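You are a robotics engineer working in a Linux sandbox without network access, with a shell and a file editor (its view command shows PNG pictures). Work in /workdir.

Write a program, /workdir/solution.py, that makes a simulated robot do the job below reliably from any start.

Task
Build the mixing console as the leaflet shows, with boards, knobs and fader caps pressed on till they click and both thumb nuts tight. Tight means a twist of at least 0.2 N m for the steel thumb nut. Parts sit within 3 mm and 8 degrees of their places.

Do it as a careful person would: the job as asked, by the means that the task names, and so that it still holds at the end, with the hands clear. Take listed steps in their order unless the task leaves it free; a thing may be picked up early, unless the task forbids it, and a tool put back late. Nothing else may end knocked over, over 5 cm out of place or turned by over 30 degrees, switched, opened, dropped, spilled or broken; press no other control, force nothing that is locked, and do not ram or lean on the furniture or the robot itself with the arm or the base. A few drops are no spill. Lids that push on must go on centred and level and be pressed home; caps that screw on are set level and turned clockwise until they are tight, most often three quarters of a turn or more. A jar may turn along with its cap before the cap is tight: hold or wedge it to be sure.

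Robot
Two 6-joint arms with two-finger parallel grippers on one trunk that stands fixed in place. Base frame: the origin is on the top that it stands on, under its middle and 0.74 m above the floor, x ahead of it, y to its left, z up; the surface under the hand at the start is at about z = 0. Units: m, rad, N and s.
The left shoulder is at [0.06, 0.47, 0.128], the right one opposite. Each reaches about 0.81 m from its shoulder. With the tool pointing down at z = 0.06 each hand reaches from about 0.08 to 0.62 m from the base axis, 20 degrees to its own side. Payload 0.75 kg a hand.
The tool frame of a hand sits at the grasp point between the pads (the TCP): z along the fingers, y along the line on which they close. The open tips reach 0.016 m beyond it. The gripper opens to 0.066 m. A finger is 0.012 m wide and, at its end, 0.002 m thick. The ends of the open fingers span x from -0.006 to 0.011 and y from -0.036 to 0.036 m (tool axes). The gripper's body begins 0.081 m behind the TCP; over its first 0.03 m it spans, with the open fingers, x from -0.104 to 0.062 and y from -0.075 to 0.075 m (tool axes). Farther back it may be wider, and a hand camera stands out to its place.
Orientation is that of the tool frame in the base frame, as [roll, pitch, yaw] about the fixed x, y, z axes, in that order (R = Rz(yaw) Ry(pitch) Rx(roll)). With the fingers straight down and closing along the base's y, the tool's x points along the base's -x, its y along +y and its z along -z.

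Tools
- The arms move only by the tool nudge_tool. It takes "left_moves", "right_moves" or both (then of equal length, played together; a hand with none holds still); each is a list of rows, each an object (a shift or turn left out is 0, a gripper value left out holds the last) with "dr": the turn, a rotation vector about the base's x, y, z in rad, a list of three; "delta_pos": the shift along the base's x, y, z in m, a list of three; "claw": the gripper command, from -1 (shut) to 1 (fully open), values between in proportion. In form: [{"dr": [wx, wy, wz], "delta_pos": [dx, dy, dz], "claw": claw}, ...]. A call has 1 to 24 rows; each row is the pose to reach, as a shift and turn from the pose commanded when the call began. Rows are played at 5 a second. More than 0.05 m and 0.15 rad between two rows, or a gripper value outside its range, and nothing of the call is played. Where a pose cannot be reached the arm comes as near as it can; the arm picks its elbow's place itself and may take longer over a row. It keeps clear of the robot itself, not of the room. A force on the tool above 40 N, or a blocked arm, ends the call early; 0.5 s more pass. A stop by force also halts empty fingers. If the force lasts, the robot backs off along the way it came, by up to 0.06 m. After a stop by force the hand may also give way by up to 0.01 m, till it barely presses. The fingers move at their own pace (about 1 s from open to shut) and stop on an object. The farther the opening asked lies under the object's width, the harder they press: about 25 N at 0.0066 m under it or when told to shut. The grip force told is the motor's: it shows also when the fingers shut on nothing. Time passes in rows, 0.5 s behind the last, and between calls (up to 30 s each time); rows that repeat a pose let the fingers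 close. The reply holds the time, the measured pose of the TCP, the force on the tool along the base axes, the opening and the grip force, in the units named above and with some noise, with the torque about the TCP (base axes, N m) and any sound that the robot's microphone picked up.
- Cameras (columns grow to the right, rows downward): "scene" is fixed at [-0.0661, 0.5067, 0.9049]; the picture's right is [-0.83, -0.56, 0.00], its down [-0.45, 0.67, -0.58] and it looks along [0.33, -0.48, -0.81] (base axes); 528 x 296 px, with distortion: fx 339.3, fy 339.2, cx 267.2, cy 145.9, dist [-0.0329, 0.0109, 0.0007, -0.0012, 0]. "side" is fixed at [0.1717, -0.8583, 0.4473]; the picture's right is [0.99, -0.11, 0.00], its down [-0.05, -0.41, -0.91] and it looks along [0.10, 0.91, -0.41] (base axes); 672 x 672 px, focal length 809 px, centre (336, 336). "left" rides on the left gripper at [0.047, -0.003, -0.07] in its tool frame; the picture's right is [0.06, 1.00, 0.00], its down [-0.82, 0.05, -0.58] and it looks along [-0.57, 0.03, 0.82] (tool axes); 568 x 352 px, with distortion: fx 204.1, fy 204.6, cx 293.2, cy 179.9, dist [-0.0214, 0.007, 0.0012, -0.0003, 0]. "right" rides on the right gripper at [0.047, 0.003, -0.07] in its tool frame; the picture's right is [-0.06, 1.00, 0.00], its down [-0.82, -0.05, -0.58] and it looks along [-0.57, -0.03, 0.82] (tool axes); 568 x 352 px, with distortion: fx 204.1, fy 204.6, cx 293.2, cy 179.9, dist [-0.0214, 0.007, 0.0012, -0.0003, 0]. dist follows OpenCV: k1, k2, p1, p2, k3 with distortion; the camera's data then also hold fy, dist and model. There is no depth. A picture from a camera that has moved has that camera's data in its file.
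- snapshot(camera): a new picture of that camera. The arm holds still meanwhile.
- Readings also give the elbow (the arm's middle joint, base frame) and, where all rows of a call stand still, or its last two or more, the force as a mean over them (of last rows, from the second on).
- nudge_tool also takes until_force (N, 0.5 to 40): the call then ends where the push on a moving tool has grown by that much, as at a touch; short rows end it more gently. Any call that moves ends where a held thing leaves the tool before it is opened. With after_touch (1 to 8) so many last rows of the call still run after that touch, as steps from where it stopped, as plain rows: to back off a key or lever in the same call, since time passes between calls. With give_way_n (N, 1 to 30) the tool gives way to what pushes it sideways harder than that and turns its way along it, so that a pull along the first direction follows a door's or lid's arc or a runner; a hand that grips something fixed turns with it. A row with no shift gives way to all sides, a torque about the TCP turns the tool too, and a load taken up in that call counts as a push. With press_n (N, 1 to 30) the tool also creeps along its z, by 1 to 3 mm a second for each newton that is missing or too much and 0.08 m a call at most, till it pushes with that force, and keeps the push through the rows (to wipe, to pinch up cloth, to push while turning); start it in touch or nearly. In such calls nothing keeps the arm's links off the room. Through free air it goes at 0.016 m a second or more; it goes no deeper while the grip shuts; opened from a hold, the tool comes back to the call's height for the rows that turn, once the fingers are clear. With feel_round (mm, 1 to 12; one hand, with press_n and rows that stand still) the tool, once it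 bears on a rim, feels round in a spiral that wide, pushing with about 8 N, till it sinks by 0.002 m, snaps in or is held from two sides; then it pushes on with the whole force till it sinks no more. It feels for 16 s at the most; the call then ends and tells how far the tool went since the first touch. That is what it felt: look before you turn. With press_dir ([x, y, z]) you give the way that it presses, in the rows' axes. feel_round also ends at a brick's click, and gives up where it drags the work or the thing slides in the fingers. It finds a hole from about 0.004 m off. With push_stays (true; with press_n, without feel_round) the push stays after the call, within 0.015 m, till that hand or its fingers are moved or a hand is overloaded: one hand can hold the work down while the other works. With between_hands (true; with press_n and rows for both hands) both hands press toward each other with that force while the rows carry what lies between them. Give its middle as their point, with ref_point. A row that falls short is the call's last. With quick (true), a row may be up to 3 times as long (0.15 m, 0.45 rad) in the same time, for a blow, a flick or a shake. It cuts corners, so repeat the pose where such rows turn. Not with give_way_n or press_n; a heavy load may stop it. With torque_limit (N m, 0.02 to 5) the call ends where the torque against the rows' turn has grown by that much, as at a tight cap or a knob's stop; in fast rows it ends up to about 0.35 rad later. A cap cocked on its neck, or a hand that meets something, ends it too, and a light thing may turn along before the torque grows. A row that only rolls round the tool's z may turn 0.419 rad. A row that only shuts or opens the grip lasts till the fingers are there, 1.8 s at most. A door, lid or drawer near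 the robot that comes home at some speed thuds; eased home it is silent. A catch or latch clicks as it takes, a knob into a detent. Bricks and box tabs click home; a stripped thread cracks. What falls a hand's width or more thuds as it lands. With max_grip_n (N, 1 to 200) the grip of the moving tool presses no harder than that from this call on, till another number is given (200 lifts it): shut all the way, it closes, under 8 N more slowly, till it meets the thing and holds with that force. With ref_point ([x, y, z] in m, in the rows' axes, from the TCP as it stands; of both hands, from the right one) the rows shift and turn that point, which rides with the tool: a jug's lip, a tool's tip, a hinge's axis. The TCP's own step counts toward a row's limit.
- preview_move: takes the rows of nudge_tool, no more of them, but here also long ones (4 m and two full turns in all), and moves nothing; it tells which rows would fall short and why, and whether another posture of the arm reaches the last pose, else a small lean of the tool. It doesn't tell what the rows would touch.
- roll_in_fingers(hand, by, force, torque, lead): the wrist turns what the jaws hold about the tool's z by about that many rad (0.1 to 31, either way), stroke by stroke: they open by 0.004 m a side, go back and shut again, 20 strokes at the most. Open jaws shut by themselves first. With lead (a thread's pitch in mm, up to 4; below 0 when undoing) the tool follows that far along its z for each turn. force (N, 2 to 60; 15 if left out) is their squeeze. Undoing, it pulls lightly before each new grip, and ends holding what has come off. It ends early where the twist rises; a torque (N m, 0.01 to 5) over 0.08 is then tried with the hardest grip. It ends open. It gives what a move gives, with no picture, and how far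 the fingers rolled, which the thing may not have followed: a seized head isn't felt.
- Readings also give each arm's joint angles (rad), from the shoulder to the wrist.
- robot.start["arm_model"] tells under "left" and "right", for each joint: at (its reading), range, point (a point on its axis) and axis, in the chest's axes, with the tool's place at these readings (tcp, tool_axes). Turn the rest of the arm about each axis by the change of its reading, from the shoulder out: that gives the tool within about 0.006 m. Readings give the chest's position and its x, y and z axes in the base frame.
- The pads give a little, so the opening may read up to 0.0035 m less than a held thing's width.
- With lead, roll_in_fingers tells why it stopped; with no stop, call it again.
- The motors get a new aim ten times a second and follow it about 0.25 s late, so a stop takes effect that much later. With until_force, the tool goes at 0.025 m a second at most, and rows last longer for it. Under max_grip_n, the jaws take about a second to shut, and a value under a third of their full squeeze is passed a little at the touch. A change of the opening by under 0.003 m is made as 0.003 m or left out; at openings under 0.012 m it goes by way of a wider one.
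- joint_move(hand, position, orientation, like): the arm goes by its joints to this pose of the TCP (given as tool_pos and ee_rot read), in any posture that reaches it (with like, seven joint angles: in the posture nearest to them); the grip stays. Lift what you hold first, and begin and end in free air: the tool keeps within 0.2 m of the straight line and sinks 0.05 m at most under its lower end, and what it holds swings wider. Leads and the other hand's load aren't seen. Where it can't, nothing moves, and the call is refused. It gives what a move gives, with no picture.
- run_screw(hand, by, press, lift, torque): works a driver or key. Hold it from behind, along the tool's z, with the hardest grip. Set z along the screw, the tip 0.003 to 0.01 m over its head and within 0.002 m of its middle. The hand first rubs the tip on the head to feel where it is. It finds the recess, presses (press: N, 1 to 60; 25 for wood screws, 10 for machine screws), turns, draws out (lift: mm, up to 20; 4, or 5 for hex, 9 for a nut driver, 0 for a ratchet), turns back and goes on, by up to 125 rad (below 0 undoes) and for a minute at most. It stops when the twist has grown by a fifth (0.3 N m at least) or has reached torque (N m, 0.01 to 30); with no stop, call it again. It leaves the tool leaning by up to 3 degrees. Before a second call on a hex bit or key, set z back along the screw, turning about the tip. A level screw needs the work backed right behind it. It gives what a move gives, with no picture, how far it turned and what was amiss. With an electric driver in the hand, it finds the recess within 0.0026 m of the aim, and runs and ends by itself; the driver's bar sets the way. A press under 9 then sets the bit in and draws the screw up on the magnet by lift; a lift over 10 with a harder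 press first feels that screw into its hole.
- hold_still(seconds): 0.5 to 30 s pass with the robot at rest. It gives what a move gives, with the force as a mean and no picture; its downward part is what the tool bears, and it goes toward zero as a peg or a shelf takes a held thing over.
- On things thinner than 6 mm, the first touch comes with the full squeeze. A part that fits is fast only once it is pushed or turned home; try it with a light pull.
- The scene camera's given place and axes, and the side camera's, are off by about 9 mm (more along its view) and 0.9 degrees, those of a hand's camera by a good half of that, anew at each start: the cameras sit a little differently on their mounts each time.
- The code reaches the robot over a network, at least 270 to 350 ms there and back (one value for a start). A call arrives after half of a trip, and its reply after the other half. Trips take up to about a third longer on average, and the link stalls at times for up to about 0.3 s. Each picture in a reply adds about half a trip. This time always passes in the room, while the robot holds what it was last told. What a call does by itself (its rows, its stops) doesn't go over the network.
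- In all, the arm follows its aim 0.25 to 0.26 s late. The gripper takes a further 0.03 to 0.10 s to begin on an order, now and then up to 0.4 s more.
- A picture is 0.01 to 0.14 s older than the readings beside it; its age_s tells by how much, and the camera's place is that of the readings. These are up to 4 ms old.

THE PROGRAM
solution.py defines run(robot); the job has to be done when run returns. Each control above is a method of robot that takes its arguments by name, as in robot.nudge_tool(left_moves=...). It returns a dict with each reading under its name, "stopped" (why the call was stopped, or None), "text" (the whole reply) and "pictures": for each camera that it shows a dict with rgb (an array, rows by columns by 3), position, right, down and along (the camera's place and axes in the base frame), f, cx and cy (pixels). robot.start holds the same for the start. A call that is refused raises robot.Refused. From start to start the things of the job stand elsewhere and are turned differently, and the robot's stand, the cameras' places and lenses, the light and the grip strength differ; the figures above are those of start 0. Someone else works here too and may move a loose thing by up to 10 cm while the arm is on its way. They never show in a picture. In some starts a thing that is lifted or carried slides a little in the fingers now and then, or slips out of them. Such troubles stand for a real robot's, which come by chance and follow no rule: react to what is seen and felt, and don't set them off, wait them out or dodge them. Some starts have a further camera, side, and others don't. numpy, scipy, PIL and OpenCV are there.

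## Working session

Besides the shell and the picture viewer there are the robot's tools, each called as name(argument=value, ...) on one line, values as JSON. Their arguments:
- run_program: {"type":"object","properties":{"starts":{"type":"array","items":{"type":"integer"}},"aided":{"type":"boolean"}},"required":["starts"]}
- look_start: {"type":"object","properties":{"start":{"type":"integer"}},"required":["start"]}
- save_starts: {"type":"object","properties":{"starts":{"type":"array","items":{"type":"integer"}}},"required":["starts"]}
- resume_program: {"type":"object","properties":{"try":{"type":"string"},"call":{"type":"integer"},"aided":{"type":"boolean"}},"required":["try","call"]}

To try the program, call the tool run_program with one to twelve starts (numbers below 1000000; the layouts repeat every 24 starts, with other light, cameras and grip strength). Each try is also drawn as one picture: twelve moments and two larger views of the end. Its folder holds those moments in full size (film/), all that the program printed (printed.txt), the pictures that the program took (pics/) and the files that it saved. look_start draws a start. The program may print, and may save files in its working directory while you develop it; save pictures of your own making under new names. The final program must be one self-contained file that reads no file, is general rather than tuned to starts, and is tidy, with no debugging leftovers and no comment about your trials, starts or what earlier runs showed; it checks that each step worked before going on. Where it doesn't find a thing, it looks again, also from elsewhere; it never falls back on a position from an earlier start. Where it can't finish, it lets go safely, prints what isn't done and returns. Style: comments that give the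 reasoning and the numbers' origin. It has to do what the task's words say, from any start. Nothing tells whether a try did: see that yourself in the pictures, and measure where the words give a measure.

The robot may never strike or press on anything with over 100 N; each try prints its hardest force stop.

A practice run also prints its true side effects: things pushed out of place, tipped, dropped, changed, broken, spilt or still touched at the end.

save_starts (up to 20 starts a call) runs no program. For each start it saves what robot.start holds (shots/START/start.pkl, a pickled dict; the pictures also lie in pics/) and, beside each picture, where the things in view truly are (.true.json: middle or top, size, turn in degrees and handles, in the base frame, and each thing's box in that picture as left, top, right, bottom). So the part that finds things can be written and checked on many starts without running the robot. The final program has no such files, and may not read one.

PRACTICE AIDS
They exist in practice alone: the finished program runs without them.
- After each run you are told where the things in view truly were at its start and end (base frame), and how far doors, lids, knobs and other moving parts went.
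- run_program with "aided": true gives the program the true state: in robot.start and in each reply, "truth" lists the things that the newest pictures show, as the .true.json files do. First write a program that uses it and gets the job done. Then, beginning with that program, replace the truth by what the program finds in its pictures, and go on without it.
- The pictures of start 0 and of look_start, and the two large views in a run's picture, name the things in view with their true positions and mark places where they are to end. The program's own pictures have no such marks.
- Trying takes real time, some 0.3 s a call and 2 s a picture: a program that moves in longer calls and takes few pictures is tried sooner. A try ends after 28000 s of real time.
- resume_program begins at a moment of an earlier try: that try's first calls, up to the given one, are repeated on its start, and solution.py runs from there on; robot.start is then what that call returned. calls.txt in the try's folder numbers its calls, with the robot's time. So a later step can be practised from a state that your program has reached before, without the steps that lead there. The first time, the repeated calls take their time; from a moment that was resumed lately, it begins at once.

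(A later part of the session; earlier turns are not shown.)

```bash
cd /workdir; cat src/a_geom.py src/b_shape.py src/c_parts.py
```

```text
import collections
import itertools

import cv2
import numpy as np
from scipy.spatial.transform import Rotation

MM = 1e-3
DEG = np.pi / 180
HANDS = ("left", "right")
UP = np.array([0.0, 0.0, 1.0])


# ---------------------------------------------------------------------------
# Poses. A pose is a 4x4 matrix; a small change of pose is a 6-vector: a
# rotation vector, then a shift.
# ---------------------------------------------------------------------------

def turn(vector):
    return Rotation.from_rotvec(vector).as_matrix()


def turn_of(matrix):
    return Rotation.from_matrix(matrix).as_rotvec()


def pose(place=(0, 0, 0), axes=None, yaw=0.0):
    result = np.eye(4)
    result[:3, :3] = turn(UP * yaw) if axes is None else axes
    result[:3, 3] = place
    return result


def inverse(frame):
    return pose(-frame[:3, :3].T @ frame[:3, 3], frame[:3, :3].T)


def apply(frame, points):
    return np.asarray(points, float) @ frame[:3, :3].T + frame[:3, 3]


def twist(change):
    return pose(change[3:], turn(change[:3]))


def twist_of(frame):
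    return np.r_[turn_of(frame[:3, :3]), frame[:3, 3]]


def adjoint(frame):
    """Takes a small change given in the frame's own axes to its parent's."""
    result = np.zeros((6, 6))
    result[:3, :3] = result[3:, 3:] = frame[:3, :3]
    result[3:, :3] = np.cross(frame[:3, 3], frame[:3, :3].T).T
    return result


def carried(covariance, frame):
    """Takes the covariance of such a change to the parent's axes."""
    return adjoint(frame) @ covariance @ adjoint(frame).T


def step_between(start, end):
    """The turn and shift, along the room's axes, that take one pose to another."""
    return np.r_[turn_of(end[:3, :3] @ start[:3, :3].T), end[:3, 3] - start[:3, 3]]


def stepped(frame, step):
    return pose(frame[:3, 3] + step[3:], turn(step[:3]) @ frame[:3, :3])


def raised(frame, height):
    return pose(frame[:3, 3] + UP * height, frame[:3, :3])


def yaw_of(frame):
    return np.arctan2(frame[1, 0] - frame[0, 1], frame[0, 0] + frame[1, 1])


def tilt_of(frame):
    return np.arccos(np.clip(frame[2, 2], -1, 1))


def wrap(angle, period=2 * np.pi):
    return (angle + period / 2) % period - period / 2


def norm(vectors):
    return np.linalg.norm(vectors, axis=-1)


def grid(low, high, step):
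    """Points on the table, centred between two corners."""
    lines = [(a + b) / 2 + step * (np.arange(int((b - a) / step) + 1) - int((b - a) / step) / 2)
             for a, b in zip(low[:2], high[:2])]
    return np.stack(np.meshgrid(*lines, [0.0], indexing="ij"), axis=-1)[:, :, 0]


def spread(degrees, millimetres):
    """Covariance of a pose from its deviations (one number, or one for each axis)."""
    return np.diag(np.r_[np.ones(3) * degrees * DEG, np.ones(3) * millimetres * MM] ** 2)


# ---------------------------------------------------------------------------
# Shapes: upright boxes and cylinders with a colour for top and sides.
# ---------------------------------------------------------------------------

def box(x, y, width, depth, foot, top, colour, side=None, traced=True, is_round=False):
    """A solid in mm. One that isn't traced only hides what lies behind it."""
    if side is None:
        side = 0.5 * np.array(colour)  # the light comes from above
    return ((x, y, (foot + top) / 2), (width / 2, depth / 2, (top - foot) / 2),
            is_round, colour, side, traced)


def cylinder(x, y, diameter, foot, top, colour, side=None, traced=True):
    return box(x, y, diameter, diameter, foot, top, colour, side, traced, True)


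def patch(x, y, width, depth, level, colour, traced=True):
    """A print or a hole: a solid too thin to have sides."""
    return box(x, y, width, depth, level, level + 0.02, colour, colour, traced)


def disc(x, y, diameter, level, colour, traced=True):
    return cylinder(x, y, diameter, level, level + 0.02, colour, colour, traced)


class Shape:
    def __init__(self, solids, shiny=False):
        self.solids = solids
        self.shiny = shiny  # bright in the open, but dark where it mirrors the hand
        middle, half, self.round, self.top, self.side, self.traced = (
            np.array(column) for column in zip(*solids))
        self.middle, self.half = middle * MM, half * MM
        self.low = (self.middle - self.half).min(axis=0)
        self.high = (self.middle + self.half).max(axis=0)
        self.centre = (self.low + self.high) / 2
        self.radius = norm(self.high - self.centre)
        self.corners = np.array(list(itertools.product(*zip(self.low, self.high))))
        self.fixed_edges = self._join(
            edge for index in np.flatnonzero(self.traced) for edge in self._rims(index))
        # Points all over it, for keeping the hands clear.
        skin = [edge[0][::4] for index in np.flatnonzero(self.half[:, 2] > 0.1 * MM) for edge in self._rims(index)]
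        skin += [grid(middle - half, middle + half, 0.015).reshape(-1, 3) + UP * (middle + half)
                 for middle, half in zip(self.middle[~self.round], self.half[~self.round])]
        self.skin = np.vstack(skin)

    def joined(self, other, place):
        """This shape with another at a place in it. A shiny one's colours are too unsure to trace."""
        return Shape(self.solids + [(middle + place / MM, *rest, traced and not other.shiny)
                                    for middle, *rest, traced in other.solids])

    @staticmethod
    def _join(edges):
        return [np.concatenate(column) for column in zip(*edges)]

    @staticmethod
    def _line(index, middle, along, half):
        """Points 1 mm apart, their directions, their solid, their number on the edge."""
        count = max(1, int(2 * half / MM) - 1)
        steps = np.arange(count) - (count - 1) / 2
        return (middle + np.outer(steps * MM, along), np.tile(along, (count, 1)),
                np.full(count, index), np.arange(count))

    def _rims(self, index):
        middle, half, axes = self.middle[index], self.half[index], np.eye(3)
        levels = (1, -1) if half[2] > 0.1 * MM else (1,)
        for level in levels:
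            centre = middle + UP * level * half[2]
            if self.round[index]:
                count = int(2 * np.pi * half[0] / MM)
                angle = np.arange(count) * 2 * np.pi / count
                out = np.c_[np.cos(angle), np.sin(angle), np.zeros(count)]
                yield centre + out * half[0], np.cross(UP, out), np.full(count, index), np.arange(count)
                continue
            for axis, sign in itertools.product((0, 1), (1, -1)):
                yield self._line(index, centre + sign * half * axes[1 - axis], axes[axis], half[axis])
        if not self.round[index] and half[2] > 2 * MM:
            for signs in itertools.product((1, -1), (1, -1), (0,)):
                yield self._line(index, middle + half * signs, UP, half[2])

    def edges(self, eye):
        """All edges, with the cylinders' outlines as they lie when seen from the eye."""
        edges = [self.fixed_edges]
        for index in np.flatnonzero(self.traced & self.round & (self.half[:, 2] > 2 * MM)):
            away, radius = (eye - self.middle[index])[:2], self.half[index, 0]
            if norm(away) > radius:
                for sign in (1, -1):
                    angle = np.arctan2(away[1], away[0]) + sign * np.arccos(radius / norm(away))
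                    middle = self.middle[index] + radius * np.array([np.cos(angle), np.sin(angle), 0])
                    edges.append(self._line(index, middle, UP, self.half[index, 2]))
        return self._join(edges)

    def cast(self, eye, rays):
        """For each ray the multiple of it at which it meets the shape, and the colour there."""
        depth, colour = np.full(len(rays), np.inf), np.zeros((len(rays), 3))
        rays = np.where(np.abs(rays) < 1e-9, 1e-9, rays)
        offset = self.middle - eye
        # Only a ray that meets a solid's bounding sphere gets the exact test.
        along = (rays / norm(rays)[:, None]) @ offset.T
        ray, solid = np.nonzero(along ** 2 > norm(offset) ** 2 - norm(self.half) ** 2)
        if not len(ray):
            return depth, colour
        way, offset, half = rays[ray], offset[solid], self.half[solid]
        enter, leave = offset / way - half / np.abs(way), offset / way + half / np.abs(way)
        wall_in, wall_out = enter[:, :2].max(axis=1), leave[:, :2].min(axis=1)
        flat = (way[:, :2] ** 2).sum(axis=1)
        nearest = (way[:, :2] * offset[:, :2]).sum(axis=1) / flat
        chord = nearest ** 2 - ((offset[:, :2] ** 2).sum(axis=1) - half[:, 0] ** 2) / flat
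        chord = np.sign(chord) * np.sqrt(np.abs(chord))
        wall_in = np.where(self.round[solid], nearest - chord, wall_in)
        wall_out = np.where(self.round[solid], nearest + chord, wall_out)
        first = np.maximum(wall_in, enter[:, 2])
        hits = np.flatnonzero((first <= np.minimum(wall_out, leave[:, 2])) & (first > 0))
        hits = hits[np.argsort(-first[hits])]  # the nearest hit is written last
        on_top = (enter[hits, 2] >= wall_in[hits]) & (way[hits, 2] < 0)
        depth[ray[hits]] = first[hits]
        colour[ray[hits]] = np.where(on_top[:, None], self.top[solid[hits]], self.side[solid[hits]])
        return depth, colour



# ---------------------------------------------------------------------------
# The kit, measured from close pictures (mm). Each part has its origin under
# its middle, x to the right and y towards the back of the finished console.
# ---------------------------------------------------------------------------

COLOURS = {"red": (195, 55, 50), "yellow": (225, 185, 45), "green": (45, 135, 65), "blue": (50, 90, 185)}
LANES = dict(zip(COLOURS, (-60, -20, 20, 60)))  # the leaflet's order, from the left
STUDS = ((100, -58), (-100, 58))
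HANDLES = ((103, 28), (-103, -28))
BLACK, WHITE, STEEL, SLATE = (35, 35, 35), (235, 235, 230), (190, 190, 190), (62, 62, 68)
FLOOR, BOARD_LEVEL, PLATE_LEVEL = 6, 12, 28  # the heights in the case at which parts rest
PIN_TOP, LEVER_TOP, SHAFT_TOP, STUD_TOP = 21, 30, 32, 48
BOARD_Y, METER_Y = -18, 58  # in the case
LEVER_Y, SHAFT_Y = -22, 32  # on a board


def case_shape():
    solids = [box(0, 0, 244, 163, 0, FLOOR, SLATE, traced=False)]
    for name, x in LANES.items():
        solids += [patch(x, BOARD_Y, 26.3, 72.3, 6.3, COLOURS[name]), box(x, -1, 19.7, 5.9, 6.3, 11.5, (55, 55, 55))]
        for y in (BOARD_Y - 48, BOARD_Y + 48):
            solids += [cylinder(x + side, y, 8, FLOOR, BOARD_LEVEL, (200, 160, 65), (60, 45, 20)) for side in (11, -11)]
            solids.append(cylinder(x - 11, y, 4, BOARD_LEVEL, PIN_TOP, (90, 80, 70), (70, 55, 40), False))
    frame = dict(foot=FLOOR, top=11.7, colour=(55, 55, 55), side=(20, 20, 20))
    for side, stud in zip((1, -1), STUDS):
        solids += [box(side * 126.9, 0, 11.4, 167.2, 0, 30.2, (120, 85, 70), (50, 35, 25)),
                   box(0, side * 81, 242, 2.9, 0, PLATE_LEVEL, SLATE),
                   cylinder(*stud, 6, PLATE_LEVEL, STUD_TOP - 1, STEEL, (150, 145, 135), False),
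                   cylinder(*stud, 13, FLOOR, PLATE_LEVEL, (170, 165, 155), (55, 55, 52)),
                   box(side * 26.1, METER_Y, 2.9, 37, **frame)]
        solids += [box(side * 15, METER_Y + y, 21, 2.9, **frame) for y in (17, -17)]
    solids.append(cylinder(-99, -50, 33, FLOOR, 22, (175, 100, 50), (70, 35, 15), False))
    solids += [cylinder(99, y, 13.6, FLOOR, 24.6, (55, 60, 115), (20, 20, 50)) for y in (35, 56)]
    return Shape(solids)


def plate_shape():
    hole = (75, 90, 82)
    solids = [box(0, 0, 240.2, 165.2, 0, 2, (215, 210, 190)), patch(0, METER_Y, 41.9, 23.9, 2, hole)]
    for name, x in LANES.items():
        solids += [patch(x, -31, 5, 53.8, 2, hole), disc(x, BOARD_Y + SHAFT_Y, 8.8, 2, hole),
                   patch(x, -71, 23.9, 7.9, 2, COLOURS[name])]
    for stud, (x, y) in zip(STUDS, HANDLES):
        # The polished handles mirror what is round them, so their edges aren't used.
        solids += [disc(*stud, 7, 2, hole), box(x, y, 10.5, 64, 16.5, 27, STEEL, (140, 138, 128), False)]
        solids += [box(x, y + end, 8, 8, 2, 16.5, STEEL, (140, 138, 128), False) for end in (27, -27)]
    return Shape(solids)


def board_shape(colour):
    return Shape([box(0, 0, 34, 108, 0, 1.6, colour),
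                  disc(-11, 48, 4.8, 1.6, (95, 115, 100)), disc(-11, -48, 4.8, 1.6, (95, 115, 100)),
                  box(0, -13, 12, 58, 1.6, 12.6, (215, 215, 215), 0.6 * np.array(colour) + 20),
                  patch(0, -13, 2, 50, 12.6, BLACK),
                  box(0, LEVER_Y, 1.7, 8, 12.6, LEVER_TOP - 0.7, STEEL, (110, 108, 90)),
                  box(0, SHAFT_Y, 13.7, 13.7, 1.6, 12.4, (45, 80, 65)),
                  cylinder(0, SHAFT_Y, 6, 12.4, SHAFT_TOP, STEEL, (150, 150, 145), False),
                  box(4, 46, 9.8, 5.8, 1.6, 3.6, (50, 50, 50))])


def meter_shape():
    return Shape([box(0, 0, 48, 29.8, 0, 21.1, (50, 48, 48)), patch(0, 2.3, 42.9, 20.2, 21.1, (240, 230, 185)),
                  patch(11, 5, 8, 3, 21.12, COLOURS["red"], False)])


def cap_shape(colour):
    return Shape([box(0, 0, 13.8, 21.9, 0, 12.5, colour, 0.62 * np.array(colour) - 12),
                  patch(0, 0, 12.3, 1.8, 12.5, WHITE)])


def knob_shape():
    return Shape([cylinder(0, 0, 18, 0, 14.8, BLACK, (28, 28, 28)), cylinder(0, 0, 16.4, 14.8, 17, BLACK, BLACK),
                  disc(0, 0, 12.8, 17, (175, 175, 175))])


def nut_shape():
    return Shape([cylinder(0, 0, 24.2, 4, 14, (205, 203, 200), (80, 90, 82)),
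                  cylinder(0, 0, 16, 0, 4, STEEL, (50, 60, 50), False), disc(0, 0, 6.2, 14, BLACK)], shiny=True)


def leaflet_shape():
    """An A3 card. Only its lower part is traced: the rest is seen against the wall."""
    return Shape([box(0, 148.5, 420, 297, -2, 0, WHITE, WHITE, False), patch(0, 50, 420, 100, 0, WHITE)])


LEAFLET_REST = pose([0, -0.04, 0.004], turn([60 * DEG, 0, 0]))  # it leans back on its easel
```

```bash
cd /workdir; cat src/d_view.py src/e_fingers.py src/f_arm.py src/g_belief.py
```

```text
# ---------------------------------------------------------------------------
# Fitting a shape's edges to a picture.
# ---------------------------------------------------------------------------

# Brightness and two colour differences. Colour counts more, since shadows
# change little but the brightness.
OPPONENT = np.array([[0.33, 0.34, 0.33], [0.8, -0.8, 0.0], [0.45, 0.45, -0.9]], np.float32)


class View:
    """One picture with its lens. Points are given in the camera's frame."""

    def __init__(self, picture):
        self.rgb = np.asarray(picture["rgb"], np.uint8)
        self.size = np.array(self.rgb.shape[1::-1])
        self.focal = np.array([picture["f"], picture.get("fy", picture["f"])])
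        self.centre = np.array([picture["cx"], picture["cy"]]) - 0.5  # counted from a pixel's middle
        self.dist = np.array(picture.get("dist", np.zeros(5)), float)
        self.smooth = cv2.GaussianBlur(self.rgb.astype(np.float32), (0, 0), 0.7)
        self.open = np.ones(self.rgb.shape[:2], np.uint8)  # 0 where the fingers are

    def project(self, points):
        depth = np.maximum(points[..., 2], 1e-3)
        x, y = np.clip(points[..., 0] / depth, -3, 3), np.clip(points[..., 1] / depth, -3, 3)
        k1, k2, p1, p2, k3 = self.dist
        r2 = x * x + y * y
        gain = 1 + r2 * (k1 + r2 * (k2 + r2 * k3))
        bent = np.stack([x * gain + 2 * p1 * x * y + p2 * (r2 + 2 * x * x),
                         y * gain + 2 * p2 * x * y + p1 * (r2 + 2 * y * y)], axis=-1)
        return bent * self.focal + self.centre

    def rays(self, pixels):
        flat = (np.asarray(pixels, float).reshape(-1, 1, 2) - self.centre) / self.focal
        flat = cv2.undistortPoints(flat, np.eye(3), self.dist).reshape(-1, 2)
        return np.c_[flat, np.ones(len(flat))]

    def shows(self, pixels):
        inside = ((pixels > 2) & (pixels < self.size - 3)).all(axis=-1)
        index = np.clip(np.rint(pixels), 0, self.size - 1).astype(int)
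        return inside & (self.open[index[..., 1], index[..., 0]] > 0)

    def colours(self, pixels):
        """Colours at a two-dimensional array of pixel positions."""
        return cv2.remap(self.smooth, pixels.astype(np.float32), None, cv2.INTER_LINEAR,
                         borderMode=cv2.BORDER_REPLICATE)


def cast_all(bodies, rays, background):
    """Casts rays from the camera at (shape, pose in the camera's frame) pairs."""
    depth, colour = np.full(len(rays), np.inf), np.tile(np.asarray(background, float), (len(rays), 1))
    for shape, frame in bodies:
        near, tint = shape.cast(inverse(frame)[:3, 3], rays @ frame[:3, :3])
        closer = near < depth
        depth[closer], colour[closer] = near[closer], tint[closer]
    return depth, colour


class Trace:
    """Edge points of a body that a view should show, and the colours on their two sides."""

    def __init__(self, points, along, before, after, solid, shiny=False):
        self.points, self.along, self.shiny = points, along, shiny
        self.weights = np.bincount(solid)[solid] ** -0.5  # so that small details count beside long edges
        self.step, self.brightness = (after - before) @ OPPONENT.T, (after + before).mean(axis=1) / 2
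        self.contrast = np.full(len(points), 50.0) if shiny else norm(self.step)

    def __len__(self):
        return len(self.points)

    def locate(self, view, frame):
        """The points' pixels, and unit vectors across the edges."""
        pixels = view.project(apply(frame, self.points))
        step = view.project(apply(frame, self.points + 0.1 * MM * self.along)) - pixels
        return pixels, np.c_[-step[:, 1], step[:, 0]] / np.maximum(norm(step), 1e-9)[:, None]

    def slopes(self, view, frame, pixels, across):
        """How far each edge moves across itself (pixels) with a change of the body's pose."""
        moved = view.project(apply(frame, self.points[None] + 1e-5 * np.eye(3)[:, None]))
        shift = ((moved - pixels) * across).sum(axis=2).T / 1e-5
        return np.c_[np.cross(self.points, shift), shift]


def trace(view, shape, frame, others, background, gap=3.0):
    """Picks the visible edges with some contrast, a point about every gap pixels."""
    points, along, solid, number = shape.edges(inverse(frame)[:3, 3])
    seen = apply(frame, points)
    pixels = view.project(seen)
    step = view.project(apply(frame, points + MM * along)) - pixels
    stride = np.maximum(1, np.rint(gap / np.maximum(norm(step), 0.01))).astype(int)
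    keep = np.flatnonzero((number % stride == stride // 2) & (seen[:, 2] > 0.02) & view.shows(pixels))
    bodies = [(shape, frame)] + list(others)
    if len(keep):
        depth, _ = cast_all(bodies, seen[keep], background)
        keep = keep[(1 - depth) * norm(seen[keep]) < 0.4 * MM]
    if not len(keep):
        return Trace(*np.zeros((4, 0, 3)), keep)
    across = np.c_[-step[keep, 1], step[keep, 0]] / np.maximum(norm(step[keep]), 1e-9)[:, None]
    # A face narrower than the blur has no edge of its own, so each side has to
    # keep its colour for two pixels.
    beside = pixels[keep] + np.array([-2.0, -0.6, 0.6, 2.0])[:, None, None] * across
    colour = cast_all(bodies, view.rays(beside), background)[1].reshape(4, -1, 3)
    change = norm(np.diff(colour, axis=0) @ OPPONENT.T)
    clear = (change[1] > (1 if shape.shiny else 36)) & (np.maximum(change[0], change[2]) < 0.6 * change[1])
    keep = keep[clear]
    return Trace(points[keep], along[keep], colour[1][clear], colour[2][clear], solid[keep], shape.shiny)


def edge_candidates(view, edges, pixels, across, reach):
    """Searches across each edge for steps of the expected colours.

    Returns up to three offsets (pixels) for each point, and their worth from 0 to 1.
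    """
    offsets = np.arange(-reach - 2, reach + 2.25, 0.5)
    line = pixels[:, None] + offsets[None, :, None] * across[:, None]
    profile = view.colours(line) @ OPPONENT.T
    slope, contrast = profile[:, 4:] - profile[:, :-4], edges.contrast[:, None]
    match = norm(slope) if edges.shiny else (slope * edges.step[:, None]).sum(axis=2) / contrast
    low, mid, high = match[:, :-2], match[:, 1:-1], match[:, 2:]
    # In a shadow both sides are darker, and so the step is smaller.
    light = (profile[:, 3:-3, 0] + 10) / (edges.brightness[:, None] + 10)
    strength = np.clip(mid / (0.4 * contrast * np.clip(light, 0.5, 1.2)), 0, 1)
    likeness = np.clip(mid / (norm(slope[:, 1:-1]) + 1e-6), 0, 1)
    worth = (strength * likeness) ** 2 * ((mid > low) & (mid >= high) & (mid > 4))
    worth = worth * view.shows(line[:, 3:-3])
    best = np.argsort(-worth, axis=1)[:, :3]
    low, mid, high, worth = (np.take_along_axis(a, best, axis=1) for a in (low, mid, high, worth))
    fraction = np.clip(0.5 * (high - low) / np.maximum(2 * mid - low - high, 1e-6), -0.5, 0.5)
    return offsets[3:-3][best] + 0.5 * fraction, worth


EDGE_NOISE = 1.0  # pixels; more than one point's scatter, as neighbours err together


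class Fit:
    """A body's pose in the camera's frame, and how well the picture bears it out."""

    def __init__(self, frame, information=None, pull=None, share=0.0, count=0):
        self.frame = frame
        self.information, self.pull = information, pull  # the edges' normal equations there
        self.share, self.count = share, count  # share of the count of edge points that match
        self.inexact = spread(0.08, 0.12)  # what all edges may have wrong together

    def evidence(self, prior, covariance):
        """How well a prior explains the edges, as the logarithm of a likelihood."""
        covariance = covariance + self.inexact
        pull = self.pull - self.information @ twist_of(inverse(self.frame) @ prior)
        narrowing = np.eye(6) + self.information @ covariance
        return (pull @ covariance @ np.linalg.solve(narrowing, pull) - np.linalg.slogdet(narrowing)[1]) / 2

    def gain(self, prior, covariance, leeway):
        """How much better the edges are explained if the body has slid."""
        return self.evidence(prior, covariance + leeway) - self.evidence(prior, covariance)


def fit_edges(view, make_trace, start, prior, covariance, reaches):
    """Moves a body from start till its edges lie on the picture's.

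    Each point may belong to any step near it or to none; the tolerance shrinks
    as the pose settles. The prior holds what the picture can't tell.
    """
    frame, stiffness = start, np.linalg.inv(covariance)
    for reach in reaches:
        edges = make_trace(frame)
        if len(edges) < 6:
            return Fit(frame)
        pixels, across = edges.locate(view, frame)
        slopes = edges.slopes(view, frame, pixels, across)
        offsets, worth = edge_candidates(view, edges, pixels, across, reach)
        back = stiffness @ twist_of(inverse(frame) @ prior)
        change = np.zeros(6)
        for tolerance in np.geomspace(0.6 * reach, max(0.45, 0.12 * reach), 7):
            miss = offsets - (slopes @ change)[:, None]
            belief = worth * np.exp(-0.5 * (miss / tolerance) ** 2)
            belief /= belief.sum(axis=1, keepdims=True) + 0.15
            noise = max(EDGE_NOISE, tolerance) ** 2
            information = (slopes.T * belief.sum(axis=1)) @ slopes / noise
            pull = slopes.T @ (belief * offsets).sum(axis=1) / noise
            change = np.linalg.solve(information + stiffness, pull + back)
        frame = frame @ twist(change)
    matched = ((np.abs(miss) < 1.0) & (worth > 0.12)).any(axis=1)
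    share = np.average(matched, weights=edges.weights)
    result = Fit(frame, information, pull - information @ change, share, len(edges))  #DEV
    result.dev = dict(edges=edges, matched=matched); return result  #DEV
    return Fit(frame, information, pull - information @ change, share, len(edges))


def best_guess(view, edges, frame, changes, width):
    """Of many changes of a pose, the one with the right colours width pixels beside its edges."""
    pick = np.unique(np.linspace(0, len(edges) - 1, 70).astype(int))
    turns = frame[:3, :3] @ turn(changes[:, :3])
    seen = edges.points[pick] @ turns.transpose(0, 2, 1) + apply(frame, changes[:, 3:])[:, None]
    pixels = view.project(seen.astype(np.float32))
    across = edges.locate(view, frame)[1][pick] * width
    step = (view.colours(pixels + across) - view.colours(pixels - across)) @ OPPONENT.T
    contrast = edges.contrast[pick]
    match = norm(step) if edges.shiny else np.maximum((step * edges.step[pick]).sum(axis=2) / contrast, 0)
    score = np.minimum(match / (0.35 * contrast), 1) * (match / (norm(step) + 1e-6)) ** 2
    return frame @ twist(changes[np.argmax((score * view.shows(pixels)).sum(axis=1))])


GUESSES = np.vstack([np.zeros(6), np.random.default_rng(0).normal(size=(899, 6))])


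def search(view, make_trace, frame, covariance):
    """Tries poses all over what the covariance allows, then closer round the best one."""
    scales, axes = np.linalg.eigh(covariance)
    root = axes * np.sqrt(np.maximum(scales, 0))
    for _ in range(4):
        edges = make_trace(frame)
        if len(edges) < 6:
            break
        doubt = np.percentile(norm(edges.slopes(view, frame, *edges.locate(view, frame)) @ root), 75)
        if doubt < 1.8:
            break
        guesses = GUESSES[:int(np.clip(15 * doubt ** 2, 100, len(GUESSES)))]
        frame = best_guess(view, edges, frame, 1.3 * guesses @ root.T, np.clip(0.45 * doubt, 1.5, 7))
        root = root * 0.4
    return frame


# ---------------------------------------------------------------------------
# The fingers as their own camera sees them. They tell how the camera sits on
# its mount, and they hide part of each picture.
# ---------------------------------------------------------------------------

# Straight outline edges of the finger on the tool's +y side (mm, tool axes, y
# from its pad), triangulated from pictures at several openings: along the
# back, across the tip, and along the far side of the pad.
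FINGER_EDGES = np.array([[[18.96, 25.15, -35.97], [8.27, 1.75, 17.23]],
                         [[5.32, -0.08, 17.32], [-3.97, -0.07, 15.68]],
                         [[-2.07, 0.08, 14.89], [-28.24, 7.5, -56.78]]])
# The stretch of each edge that is clear of corners and of the finger's root.
FINGER_STRETCHES = (np.linspace(0.35, 0.95, 24), np.linspace(0.2, 0.8, 8), np.linspace(0.05, 0.9, 30))
# The rounded root of the finger, which stands out towards the camera.
FINGER_ROOT = np.array([[22.8, 5.6, -44.7], [23.2, 25.6, -43.4], [24.3, 26.4, -49.3], [23.0, 45.0, -56.4],
                        [14.6, 45.0, -65.8], [14.6, 28.0, -65.8], [11.1, 7.0, -65.9]])


def on_finger(points, side, opening):
    return (points * MM + [0, opening / 2, 0]) * [1, side, 1]


def finger_trace(view, tool, opening):
    """The fingers' edges in the tool's frame; tool is that frame in the camera's."""
    points, along = [], []
    for side in (1, -1):
        for (start, end), stretch in zip(on_finger(FINGER_EDGES, side, opening), FINGER_STRETCHES):
            points.append(start + np.outer(stretch, end - start))
            along.append(np.tile(side * (end - start) / norm(end - start), (len(stretch), 1)))
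    points, along = np.concatenate(points), np.concatenate(along)
    keep = view.shows(view.project(apply(tool, points)))
    dark, behind = np.full((keep.sum(), 3), 35.0), np.full((keep.sum(), 3), 125.0)
    return Trace(points[keep], along[keep], dark, behind, np.zeros(keep.sum(), int))


def hide_fingers(view, tool, opening):
    for side in (1, -1):
        edges = view.project(apply(tool, on_finger(FINGER_EDGES.reshape(-1, 3), side, opening)))
        root = view.project(apply(tool, on_finger(FINGER_ROOT, side, opening)))
        for corners in (np.vstack([edges, root[-2:]]), root):
            hull = cv2.convexHull(np.rint(corners).astype(np.int32))
            cv2.fillConvexPoly(view.open, hull, 0)
            cv2.polylines(view.open, [hull], True, 0, 5)



# ---------------------------------------------------------------------------
# The arm's geometry, from its arm_model with all joints at zero: it then
# points straight up. Joints: waist, shoulder, elbow, forearm, wrist, roll.
# ---------------------------------------------------------------------------

UPPER_ARM = np.array([0.0595, 0.0, 0.3])
FOREARM, WRIST_TO_TOOL = 0.3, 0.2
JOINT_AXES = np.eye(3)[[2, 1, 1, 2, 1, 2]]
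JOINT_LINKS = np.array([[0, 0, 0], UPPER_ARM, [0, 0, 0], UP * FOREARM, [0, 0, 0], UP * WRIST_TO_TOOL])
JOINT_LOW = np.array([-3.054, -1.815, 0.035, -3.054, -1.833, -3.054])
JOINT_HIGH = np.array([3.054, 1.222, 3.107, 3.054, 2.199, 3.054])


def forward(angles):
    """The tool's pose from the shoulder, and how each joint moves it (a column each, in the tool's axes)."""
    frame, screws = np.eye(4), []
    for axis, link, turned in zip(JOINT_AXES, JOINT_LINKS, turn(JOINT_AXES * np.c_[angles])):
        way = frame[:3, :3] @ axis
        screws.append(np.r_[way, np.cross(frame[:3, 3], way)])
        frame = frame @ pose(turned @ link, turned)
    return frame, adjoint(inverse(frame)) @ np.array(screws).T


def backward(tool):
    """Joint angles for a tool pose (elbow up, wrist bent down), or None if it is too far."""
    wrist = apply(tool, -UP * WRIST_TO_TOOL)
    span, upper = norm(wrist), norm(UPPER_ARM)
    if not 0.12 < span < upper + FOREARM:
        return None
    slope = np.arctan2(norm(wrist[:2]), wrist[2])
    first = slope - np.arccos((span ** 2 + upper ** 2 - FOREARM ** 2) / (2 * span * upper))
    second = slope + np.arccos((span ** 2 + FOREARM ** 2 - upper ** 2) / (2 * span * FOREARM))
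    waist, lift = np.arctan2(wrist[1], wrist[0]), first - np.arctan2(UPPER_ARM[0], UPPER_ARM[2])
    rest = (turn(UP * waist) @ turn([0, second, 0])).T @ tool[:3, :3]
    return np.array([waist, lift, second - lift, np.arctan2(rest[1, 2], rest[0, 2]),
                     np.arccos(np.clip(rest[2, 2], -1, 1)), np.arctan2(rest[2, 1], -rest[2, 0])])


# ---------------------------------------------------------------------------
# What is known of all poses: one Kalman filter over a tree of frames. The
# arms' own errors are in it too, so each picture of a part corrects both.
# ---------------------------------------------------------------------------

class Belief:
    def __init__(self):
        self.nodes, self.covariance = [], np.zeros((0, 0))

    def add(self, node):
        self.nodes.append(node)
        self.covariance = np.pad(self.covariance, (0, 6))
        return slice(len(self.covariance) - 6, len(self.covariance))

    def relate(self, node, viewer):
        """A node's pose in another's frame (None: the room's), and its slopes by all unknowns."""
        frame, slopes = node.locate()
        if viewer is not None:
            origin, own = viewer.locate()
            frame = inverse(origin) @ frame
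            slopes = slopes - adjoint(inverse(frame)) @ own
        return frame, slopes

    def expect(self, node, viewer):
        frame, slopes = self.relate(node, viewer)
        return frame, slopes @ self.covariance @ slopes.T

    def learn(self, node, viewer, fit):
        """Takes in a fitted pose. The second round mends what the first got wrong by being linear."""
        total = np.zeros(len(self.covariance))
        for _ in range(2):
            frame, slopes = self.relate(node, viewer)
            cross = self.covariance @ slopes.T
            doubt = slopes @ cross + fit.inexact
            gain = cross @ np.linalg.inv(np.eye(6) + fit.information @ doubt)
            miss = twist_of(inverse(fit.frame) @ frame) - slopes @ total
            change = gain @ (fit.pull - fit.information @ miss) - total
            for other in self.nodes:
                other.correct(change[other.slot])
            total += change
        self.covariance -= gain @ fit.information @ cross.T
        self.covariance = (self.covariance + self.covariance.T) / 2


class Node:
    """A frame with an uncertain pose in its parent's frame (None: the room's)."""

    def __init__(self, belief, frame, covariance, parent=None):
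        self.belief, self.slot = belief, belief.add(self)
        self.reset(frame, covariance, parent)

    def reset(self, frame, covariance, parent=None):
        self.frame, self.parent = frame, parent
        self.belief.covariance[self.slot] = self.belief.covariance[:, self.slot] = 0
        self.loosen(covariance)

    def loosen(self, covariance):
        self.belief.covariance[self.slot, self.slot] += covariance

    def hang_on(self, parent):
        """Changes the parent, but neither the pose in the room nor what is known of it."""
        self.frame, slopes = self.belief.relate(self, parent)
        self.parent, covariance = parent, self.belief.covariance
        covariance[self.slot] = slopes @ covariance
        covariance[:, self.slot] = covariance @ slopes.T

    def correct(self, change):
        self.frame = self.frame @ twist(change)

    def own_slopes(self):
        return np.eye(6)

    def locate(self):
        if self.parent is None:
            origin, slopes = np.eye(4), np.zeros((6, len(self.belief.covariance)))
        else:
            origin, slopes = self.parent.locate()
            slopes = adjoint(inverse(self.frame)) @ slopes
        slopes[:, self.slot] += self.own_slopes()
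        return origin @ self.frame, slopes

    @property
    def pose(self):
        return self.frame if self.parent is None else self.parent.pose @ self.frame


class Joints(Node):
    """From shoulder to tool. Its unknowns are the errors of the six joint readings."""

    def __init__(self, belief, parent):
        # The tool is 2 to 6 degrees off its reading, and most of that is in the wrist.
        super().__init__(belief, np.eye(4), np.diag(np.array([1.1, 0.8, 0.8, 2.5, 1.8, 3.2]) * DEG) ** 2, parent)
        self.errors = np.array([0, 0.5, 0, 0, 0, 0]) * DEG  # the shoulder gives under the arm's weight
        self.turn_to(np.zeros(6))

    def turn_to(self, readings):
        self.readings = readings
        self.frame, self.screws = forward(readings + self.errors)

    def correct(self, change):
        self.errors = self.errors + change
        self.turn_to(self.readings)

    def own_slopes(self):
        return self.screws


class Flex(Node):
    """What the joint errors leave unexplained. It holds only near where it was seen."""

    SIZE = spread([0.25, 0.25, 0.25], 0.55)

    def __init__(self, belief, parent):
        super().__init__(belief, np.eye(4), self.SIZE, parent)

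    def fade(self, way):
        kept = np.exp(-(way + MM) / 0.1)
        self.frame = twist(kept * twist_of(self.frame))
        self.belief.covariance[self.slot] *= kept
        self.belief.covariance[:, self.slot] *= kept
        self.loosen((1 - kept ** 2) * self.SIZE)
```

```bash
cd /workdir; cat src/h_motion.py src/i_spot.py
```

```text
# ---------------------------------------------------------------------------
# Moving an arm. Each joint is a spring between its aim and where it is, with
# friction. So the arm keeps count of its aims, and the rows of a call are the
# steps from the old aims' pose to the new ones'.
# ---------------------------------------------------------------------------

# The hand cameras' nominal mounts, from the robot's description.
MOUNTS = {"left": twist(np.array([-0.4894, -0.4620, 1.4603, 0.0472, -0.0028, -0.0701])),
          "right": twist(np.array([-0.4686, -0.4978, 1.5754, 0.0472, 0.0028, -0.0701]))}
DOWN = np.diag([-1.0, 1.0, -1.0])  # fingers down, camera on the robot's side
FULL_OPENING, TIP = 0.066, 0.0165  # the tips reach this far beyond the TCP
STIFFNESS = np.array([240, 220, 400, 60, 150, 10])  # N m a rad, from motor torque against lag
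LAG_SCATTER = np.array([3, 12, 7, 3, 4, 4]) * 1e-3  # where friction leaves each joint (rad)
MIRROR = {"left": np.array([-1, 1, 1, -1, 1, -1]), "right": np.ones(6)}  # the signs of the joint readings


def sag(angles):
    """How far (rad) the joints hang below their aims under the arm's weight."""
    return np.array([0, 47 * norm(forward(angles)[0][:2, 3]), 5.5, 0, 0, 0]) * 1e-3


def slack(angles):
    """How far an aim has to lead its joint to make it slide. The shoulder's grows with its load."""
    return np.array([2.5, 8 + 25 * norm(forward(angles)[0][:2, 3]), 6.5, 3, 3.7, 3.5]) * 1e-3


def way_between(start, end, count):
    """Joint angles along a way of the tool that curves round the shoulder, or None if it leaves the reach."""
    ends = [forward(angles)[0][:3, 3] for angles in (start, end)]
    way = []
    for (out, bearing, up), angles in zip(np.linspace(*[(np.hypot(x, y), np.arctan2(y, x), z) for x, y, z in ends], count + 1),
                                          np.linspace(start, end, count + 1)):
        # Turning as the joints would keeps the wrist's roll within its range.
        way.append(backward(pose(turn(UP * bearing) @ [out, 0, up], forward(angles)[0][:3, :3])))
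    return None if any(angles is None for angles in way) else np.array(way)


def fits_rows(aims):
    poses = [forward(aim)[0] for aim in aims]
    steps = np.array([step_between(*pair) for pair in zip(poses, poses[1:])])
    return norm(steps[:, :3]).max() < 0.14 and norm(steps[:, 3:]).max() < 0.048


class Setback(Exception):
    """A step didn't work, and has to be begun again."""


class Link:
    """Makes the robot's calls, and hands each reply to both arms."""

    def __init__(self, robot):
        self.robot, self.arms, self.clicks = robot, [], 0

    def call(self, name, **arguments):
        try:
            reply = getattr(self.robot, name)(**arguments)
        except self.robot.Refused as refusal:
            raise Setback(f"{name} was refused: {refusal}")
        self.clicks += any(sound in str(reply.get("heard")) for sound in ("snap", "click"))
        if "time_s" in reply:
            for arm in self.arms:
                arm.take_reply(reply)
        return reply


class Arm:
    def __init__(self, link, belief, hand):
        self.link, self.hand, start = link, hand, link.robot.start
        self.shoulder = np.add(start["arm_model"][hand]["point"][1], start["chest position"])
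        self.base = Node(belief, pose(self.shoulder), spread([0.35, 0.35, 0.05], [4, 4, 2]))
        self.joints = Joints(belief, self.base)
        self.tool = Flex(belief, self.joints)
        self.camera = Node(belief, MOUNTS[hand], spread(0.4, [3, 3, 7]), self.tool)
        self.picture_offsets, self.held = [], None
        link.arms.append(self)
        self.take_reply(start)
        self.forget_aims()

    # Readings

    def take_reply(self, reply):
        self.angles = np.delete(reply[f"{self.hand}_joint angles"], 2) * MIRROR[self.hand]  # the third is no joint
        axes = Rotation.from_euler("xyz", reply[f"{self.hand}_ee_rot"]).as_matrix()
        self.take_reading(pose(reply[f"{self.hand}_tool_pos"] - self.shoulder, axes))
        self.opening = reply[f"{self.hand}_opening"]
        self.twist = -axes[:, 2] @ reply[f"{self.hand}_ft_torque"]  # against a clockwise roll
        self.force = np.array(reply.get(f"{self.hand}_mean force", reply[f"{self.hand}_force"]))  #DEV

    def take_reading(self, reading):
        """Finds the joint angles that agree best with a read pose and with the read angles."""
        before, self.reading = self.joints.frame, reading
        frame, screws = forward(self.angles)
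        weights = np.repeat([1, 4.5], 3)  # all angles scatter by 0.55 mrad, the place by 0.12 mm
        slopes, miss = screws * weights[:, None], twist_of(inverse(frame) @ reading) * weights
        self.joints.turn_to(self.angles + np.linalg.solve(np.eye(6) + slopes.T @ slopes, slopes.T @ miss))
        moved = twist_of(inverse(before) @ self.joints.frame)
        if norm(moved) > 0.003:
            self.tool.fade(norm(moved[3:]) + 0.1 * norm(moved[:3]))

    def take_picture(self, picture):
        """The arm creeps between calls, so its pose is read anew from the camera's place.

        That place differs from the arm's own readings by a small steady offset.
        """
        axes = Rotation.from_matrix(np.array([picture["right"], picture["down"], picture["along"]]).T)
        read = pose(picture["position"] - self.shoulder, axes.as_matrix()) @ inverse(MOUNTS[self.hand])
        self.picture_offsets.append(step_between(read, self.reading))
        self.take_reading(stepped(read, np.median(self.picture_offsets, axis=0)))
        self.tool.fade(0)
        return View(picture)

    def forget_aims(self):
        """At the start, and after a stop, the robot aims at where the arm is."""
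        self.aims, self.trust = self.joints.readings - sag(self.joints.readings), 0
        self.mend_aims()

    def mend_aims(self):
        """In free air the joints rest near their aims, which tells by what steady offset the count is wrong."""
        frame, screws = forward(self.aims)
        by_offset = np.linalg.inv(np.vstack([screws[:3], frame[:3, :3] @ screws[3:]]))
        slopes = by_offset / LAG_SCATTER[:, None]
        lag = (self.joints.readings - sag(self.aims) - self.aims) / LAG_SCATTER
        self.trust = 0.92 * self.trust + slopes.T @ slopes
        self.aims = self.aims + by_offset @ np.linalg.solve(self.trust, slopes.T @ np.clip(lag, -5, 5))

    # Reach

    def angles_for(self, goal):
        """The joint readings at which the tool truly is at goal, or None."""
        angles = backward(inverse(self.base.frame) @ goal @ inverse(self.tool.frame))
        return None if angles is None else angles - self.joints.errors

    def margin(self, goal):
        """How far (rad) the joints stay from their ends and from a straight elbow or wrist."""
        angles = self.angles_for(goal)
        if angles is None:
            return -1.0
        # Near its foot the upper arm leans back. A wall may stand right beside the foot, so
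        # it mustn't lean out sideways beyond the foot's rim.
        outward = min(angles[1], 0) * np.sin(angles[0]) * np.sign(self.shoulder[1])
        return min((angles - JOINT_LOW).min(), (JOINT_HIGH - angles).min(), angles[2] - 0.45, angles[4] - 0.3,
                   2 * (0.32 - outward))

    def within_reach(self, goal):
        """The goal, or a pose a little nearer or farther if the arm would be too straight or too bent."""
        out = (goal[:3, 3] - self.shoulder) * [1, 1, 0]
        for shift in sorted(np.arange(-40, 41) * 2.5 * MM, key=abs):
            other = pose(goal[:3, 3] + shift * out / norm(out), goal[:3, :3])
            if self.margin(other) > 0:
                return other
        return goal

    def turns_to(self, goal):
        angles = self.angles_for(goal)
        if angles is None:
            raise Setback(f"a pose is out of the {self.hand} arm's reach")
        return angles - self.joints.readings

    # Moves

    def send(self, steps, opening=None, **options):
        """One call, with a row for each step. Tells why it was stopped, if it was."""
        rows = [{"dr": step[:3].tolist(), "delta_pos": step[3:].tolist()} for step in steps]
        if opening is not None:
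            rows[0]["claw"] = float(np.clip(2 * opening / FULL_OPENING - 1, -1, 1))
        reply = self.link.call("nudge_tool", **{f"{self.hand}_moves": rows}, **options)
        trail(self, reply)  #DEV
        if reply["stopped"]:
            self.forget_aims()
        return reply["stopped"]

    def play(self, aims, opening=None):
        """Plays a row for each set of aims, less than half a turn in each call."""
        for first in range(0, len(aims), 22):
            start, some = forward(self.aims)[0], aims[first:first + 22]
            self.aims = some[-1]
            stop = self.send([step_between(start, forward(aim)[0]) for aim in some], opening)
            if stop:
                raise Setback(f"the {self.hand} arm stopped: {stop}")

    def roll(self, angle, pace, opening, **options):
        """Sets the fingers, then turns the last joint alone. Tells whether a torque limit ended that."""
        axis = forward(self.aims)[0][:3, 2]
        angles = np.linspace(0, angle, int(abs(angle) / pace) + 2)
        self.aims = self.aims + np.eye(6)[5] * angle
        stop = self.send([np.r_[axis * part, 0, 0, 0] for part in angles], opening, **options)
        note("  ROLL", angle, self.joints.readings[5], "lag", (self.aims - self.joints.readings)[5] * 1e3, "twist", self.twist, self.force, self.opening * 1e3, self.tool.pose[:3, 3] * 1e3)  #DEV
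        if stop and "torque" not in stop:
            raise Setback(f"the {self.hand} arm stopped: {stop}")
        return bool(stop)

    def turn_joints(self, turns, pace, opening=None, free=True):
        """The aims lead each joint by its slack, and end with no lead, so that nothing creeps on."""
        start = self.joints.readings
        whole = step_between(forward(start)[0], forward(start + turns)[0])
        for count in itertools.count(1 + int(max(norm(whole[3:]) / pace, norm(whole[:3]) / 0.13))):
            way = way_between(start, start + turns, count)
            if way is None or count > 100:
                raise Setback(f"a way is out of the {self.hand} arm's reach")
            signs = np.clip(np.diff(way, axis=0) * count / 0.0008, -1, 1)
            rest = way - [sag(angles) for angles in way]
            aims = rest + np.vstack([signs, signs[-1]]) * [slack(angles) for angles in way]
            aims = [*aims, *[aims[-1]] * (1 if pace < 0.005 else 2), rest[-1]]
            if fits_rows([self.aims] + aims):
                break
        self.play(aims, opening)
        DBG.moves.append((DBG.n, self.hand, start, turns, pace, free, self.aims, self.joints.readings))  #DEV
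        if free:
            self.mend_aims()

    def move(self, goal, pace=0.035, opening=None, free=True):
        """Goes straight to goal at pace metres a row."""
        self.turn_joints(self.turns_to(goal), pace, opening, free)

    def miss(self, goal, point):
        """The turn and shift from where a point (in the tool's frame) is to where goal puts it."""
        return step_between(self.tool.pose @ pose(point), goal @ pose(point))

    def creep(self, step, point, free=True):
        """A small, exact move of such a point, at the cost of a slight lean.

        Waist and elbow stay as they are: they stick and jump, and on long levers.
        """
        screws = np.kron(np.eye(2), self.tool.pose[:3, :3]) @ adjoint(inverse(pose(point))) @ self.joints.screws
        turns, used = np.zeros(6), [1, 3, 4, 5]
        turns[used] = np.linalg.solve(screws[2:, used], step[2:])
        self.turn_joints(turns, 0.0025, free=free)

    def settle(self, goal, point, tolerance, lever=0.02):
        """Brings a point, and all within lever of it, to goal; the height needn't be as exact."""
        for _ in range(5):
            miss = self.miss(goal, point)
            note("   settle", miss * U)  #DEV
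            miss[5] *= abs(miss[5]) > 1.2 * MM
            if norm(np.r_[miss[2] * lever, miss[3:]]) < tolerance:
                return
            if norm(miss[3:5]) > 4 * MM:
                self.move(goal, 0.004)
            else:
                self.creep(miss, point)

    def bear(self, force, point):
        """Presses a point that is in touch straight down with some newtons."""
        push = self.tool.pose[:3, :3].T @ -UP * force
        give = self.joints.screws.T @ np.r_[np.cross(point, push), push] / STIFFNESS
        aims = self.joints.readings - sag(self.aims) + give
        count = 1 + int(np.abs(aims - self.aims).max() / 0.012)
        # The joints' friction takes about a second to pass the force on.
        self.play([*np.linspace(self.aims, aims, count + 1)[1:], *[aims] * (4 if force else 2)])

    def set_opening(self, opening):
        self.play([self.aims], opening)


# ---------------------------------------------------------------------------
# Spotting a thing on the mat by its colours, with no idea of where it lies.
# ---------------------------------------------------------------------------

MAT = (115, 140, 122)
GLARE = 40  # added to strong colours, to lie between how they look with and without it


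def tint(rgb):
    """A colour's difference from the mat's; logarithmic, so that the light shifts all alike."""
    return np.log((np.float32(rgb) + 15) / (np.float32(MAT) + 15)) @ OPPONENT.T


def tint_picture(view):
    """All tints of a view, less the cast that the mat shows in it."""
    tints, cast = tint(view.smooth), np.zeros(3, np.float32)
    samples = tints[::6, ::6][view.open[::6, ::6] > 0]
    for width in (0.1, 0.07, 0.05, 0.04):
        weights = np.exp(-0.5 * (norm((samples - cast) * [0.2, 1, 1]) / width) ** 2)
        cast = np.float32((weights @ samples + cast) / (weights.sum() + 1))
    return tints - cast


def likeness(seen, wanted):
    """1 where a tint leaves the mat's in the wanted direction and far enough, down to 0."""
    # Glare washes a strong colour out, so there the brightness counts little.
    weights = np.float32(np.where(norm(wanted[..., 1:])[..., None] > 0.3, [0.35, 1, 1], 1))
    seen, wanted = seen * weights, wanted * weights
    along = (seen * wanted).sum(axis=-1) / norm(wanted)
    return np.clip(along / (0.4 * norm(wanted)), 0, 1) * np.clip(along / (norm(seen) + 1e-6), 0, 1) ** 3


def bareness(seen):
    """1 for the mat, in light or shade."""
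    return np.clip(2 - norm(seen * np.float32([0.3, 1, 1])) / 0.08, 0, 1)


def scattered(points, count):
    """Some of the points, as far from each other as can be."""
    picked, distance = [], norm(points - points.mean(axis=0))
    for _ in range(min(count, len(points))):
        picked.append(points[np.argmax(distance)])
        distance = np.minimum(distance, norm(points - picked[-1]))
    return np.array(picked)


class Pattern:
    """Groups of points that should show a colour each, and a ring that should show the mat."""

    def __init__(self, groups, ring, height, step, period=2 * np.pi):
        # The thing itself hides the mat behind it, so the ring is tried at foot and top.
        self.points = np.float32(np.vstack([points for points, _ in groups] + [ring, ring + UP * height]))
        self.wanted = np.vstack([np.tile(tint(colour), (len(points), 1)) for points, colour in groups])
        sizes = np.array([len(points) for points, _ in groups] + [len(ring)])
        self.members = np.float32(np.repeat(np.eye(len(sizes)), sizes, axis=0))
        self.weights = np.r_[np.sqrt(sizes[:-1]) / np.sqrt(sizes[:-1]).sum(), 1]
        self.radius, self.step, self.period = norm(ring).max(), step, period
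        self.yaws = np.linspace(0, period, int(0.6 * period * self.radius / step) + 1, endpoint=False)
        angles = np.arange(6) * np.pi / 3
        self.core = 0.4 * norm(ring).min() * np.c_[np.cos(angles), np.sin(angles), 0 * angles]
        self.core = np.vstack([self.core, np.zeros(3)]) + UP * groups[0][0][:, 2].mean()

    @staticmethod
    def sample(view, points):
        pixels = np.float32(view.project(points))
        return cv2.remap(view.tints, pixels, None, cv2.INTER_LINEAR), view.shows(pixels)

    def scores(self, view, room, places, yaws):
        """From 0 to 1 for each place and yaw; room is the room's frame in the camera's."""
        turns = np.float32(room[:3, :3] @ turn(np.outer(yaws, UP)))
        seen, shown = self.sample(view, self.points @ turns.transpose(0, 2, 1) + np.float32(apply(room, places))[:, None])
        count = len(self.wanted)
        ring = np.maximum(*np.split(bareness(seen[:, count:]) * shown[:, count:], 2, axis=1))
        match = np.hstack([likeness(seen[:, :count], self.wanted), ring])
        shown = shown[:, :len(self.members)]
        # A hidden point counts as a poor match, but less than one that is seen.
        means = np.where(shown, match, 0.05) @ self.members / (np.where(shown, 1, 0.25) @ self.members)
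        return np.exp(np.log(0.97 * means + 0.03) @ self.weights)

    def spot(self, view, room, middle, reach, count):
        """The best few poses within reach of a point, as (score, pose) pairs."""
        places = grid(middle - reach, middle + reach, self.step).reshape(-1, 3)
        places = places[view.shows(view.project(apply(room, places[:, None] + self.core))).any(axis=1)]
        hopeful = []
        for some in np.array_split(places, len(places) // 20000 + 1) if len(places) else ():
            seen, shown = self.sample(view, apply(room, some[:, None] + self.core))
            hopeful += list(some[(likeness(seen, self.wanted[0]) * shown).sum(axis=1) > 0.3 * shown.sum(axis=1)])
        if not hopeful:
            return []
        places, found = np.array(hopeful[:30000]), []
        table = np.array([self.scores(view, room, places, [yaw]) for yaw in self.yaws])
        while len(found) < count and table.max() > 0.12:
            row, column = np.unravel_index(table.argmax(), table.shape)
            place, yaw = places[column], self.yaws[row]
            # The same thing seen end for end stays a rival.
            table[np.ix_(np.abs(wrap(self.yaws - yaw, self.period)) < 2, norm(places - place) < self.radius)] = 0
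            for size in (0.6 * self.step, 0.3 * self.step):
                tried = place + size * GUESSES[:80, :3] * [1, 1, 0], yaw + 1.5 * size / self.radius * GUESSES[:80, 3]
                scores = self.scores(view, room, *tried)
                place, yaw = (values[np.argsort(-scores)[:4]].mean(axis=0) for values in tried)
            found.append((scores.max(), pose(place, yaw=yaw)))
        return found


def pattern_of(shape, period=2 * np.pi):
    """Takes a pattern from a shape as it looks from above."""
    size = shape.high - shape.low
    step = np.clip(0.2 * size[:2].min(), 3 * MM, 10 * MM)
    ground = grid(shape.low - step, shape.high + step, step / 4)
    rays = ground.reshape(-1, 3) - 10 * UP
    depth, colour = shape.cast(10 * UP, rays)
    points = 10 * UP + np.minimum(depth, 1)[:, None] * rays
    names = np.array([MAT, BLACK, WHITE, *COLOURS.values()])
    name = likeness(tint(colour)[:, None], tint(names[1:])).argmax(axis=1)
    groups = []
    for index in range(len(names) - 1):
        inside = np.uint8((name == index) & np.isfinite(depth)).reshape(ground.shape[:2])
        inside = cv2.erode(inside, np.ones((3, 3), np.uint8)).ravel() > 0
        if inside.sum() >= 12:
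            groups.append((inside.sum(), scattered(points[inside], int(1.6 * inside.sum() ** 0.35)),
                           np.median(colour[inside], axis=0) + GLARE * (index > 1)))
    groups = [group[1:] for group in sorted(groups, key=lambda group: -group[0])]
    covered = np.uint8(np.isfinite(depth)).reshape(ground.shape[:2])
    away = cv2.distanceTransform(1 - covered, cv2.DIST_L2, 5)
    return Pattern(groups, scattered(ground[(away > 2.9) & (away < 4.2)], 16), min(size[2], 15 * MM), step, period)


def leaflet_pattern():
    card = apply(LEAFLET_REST, grid([-0.205, 0.005], [0.205, 0.12], 0.05).reshape(-1, 3))
    ring = [[x, -0.012, 0.007] for x in np.linspace(-0.2, 0.2, 9)]
    ring += [[x, y, 0] for x in (-0.222, 0.222) for y in (0.005, 0.02, 0.035)]
    return Pattern([(card, WHITE)], apply(LEAFLET_REST, ring), 0.01, 0.014)
```

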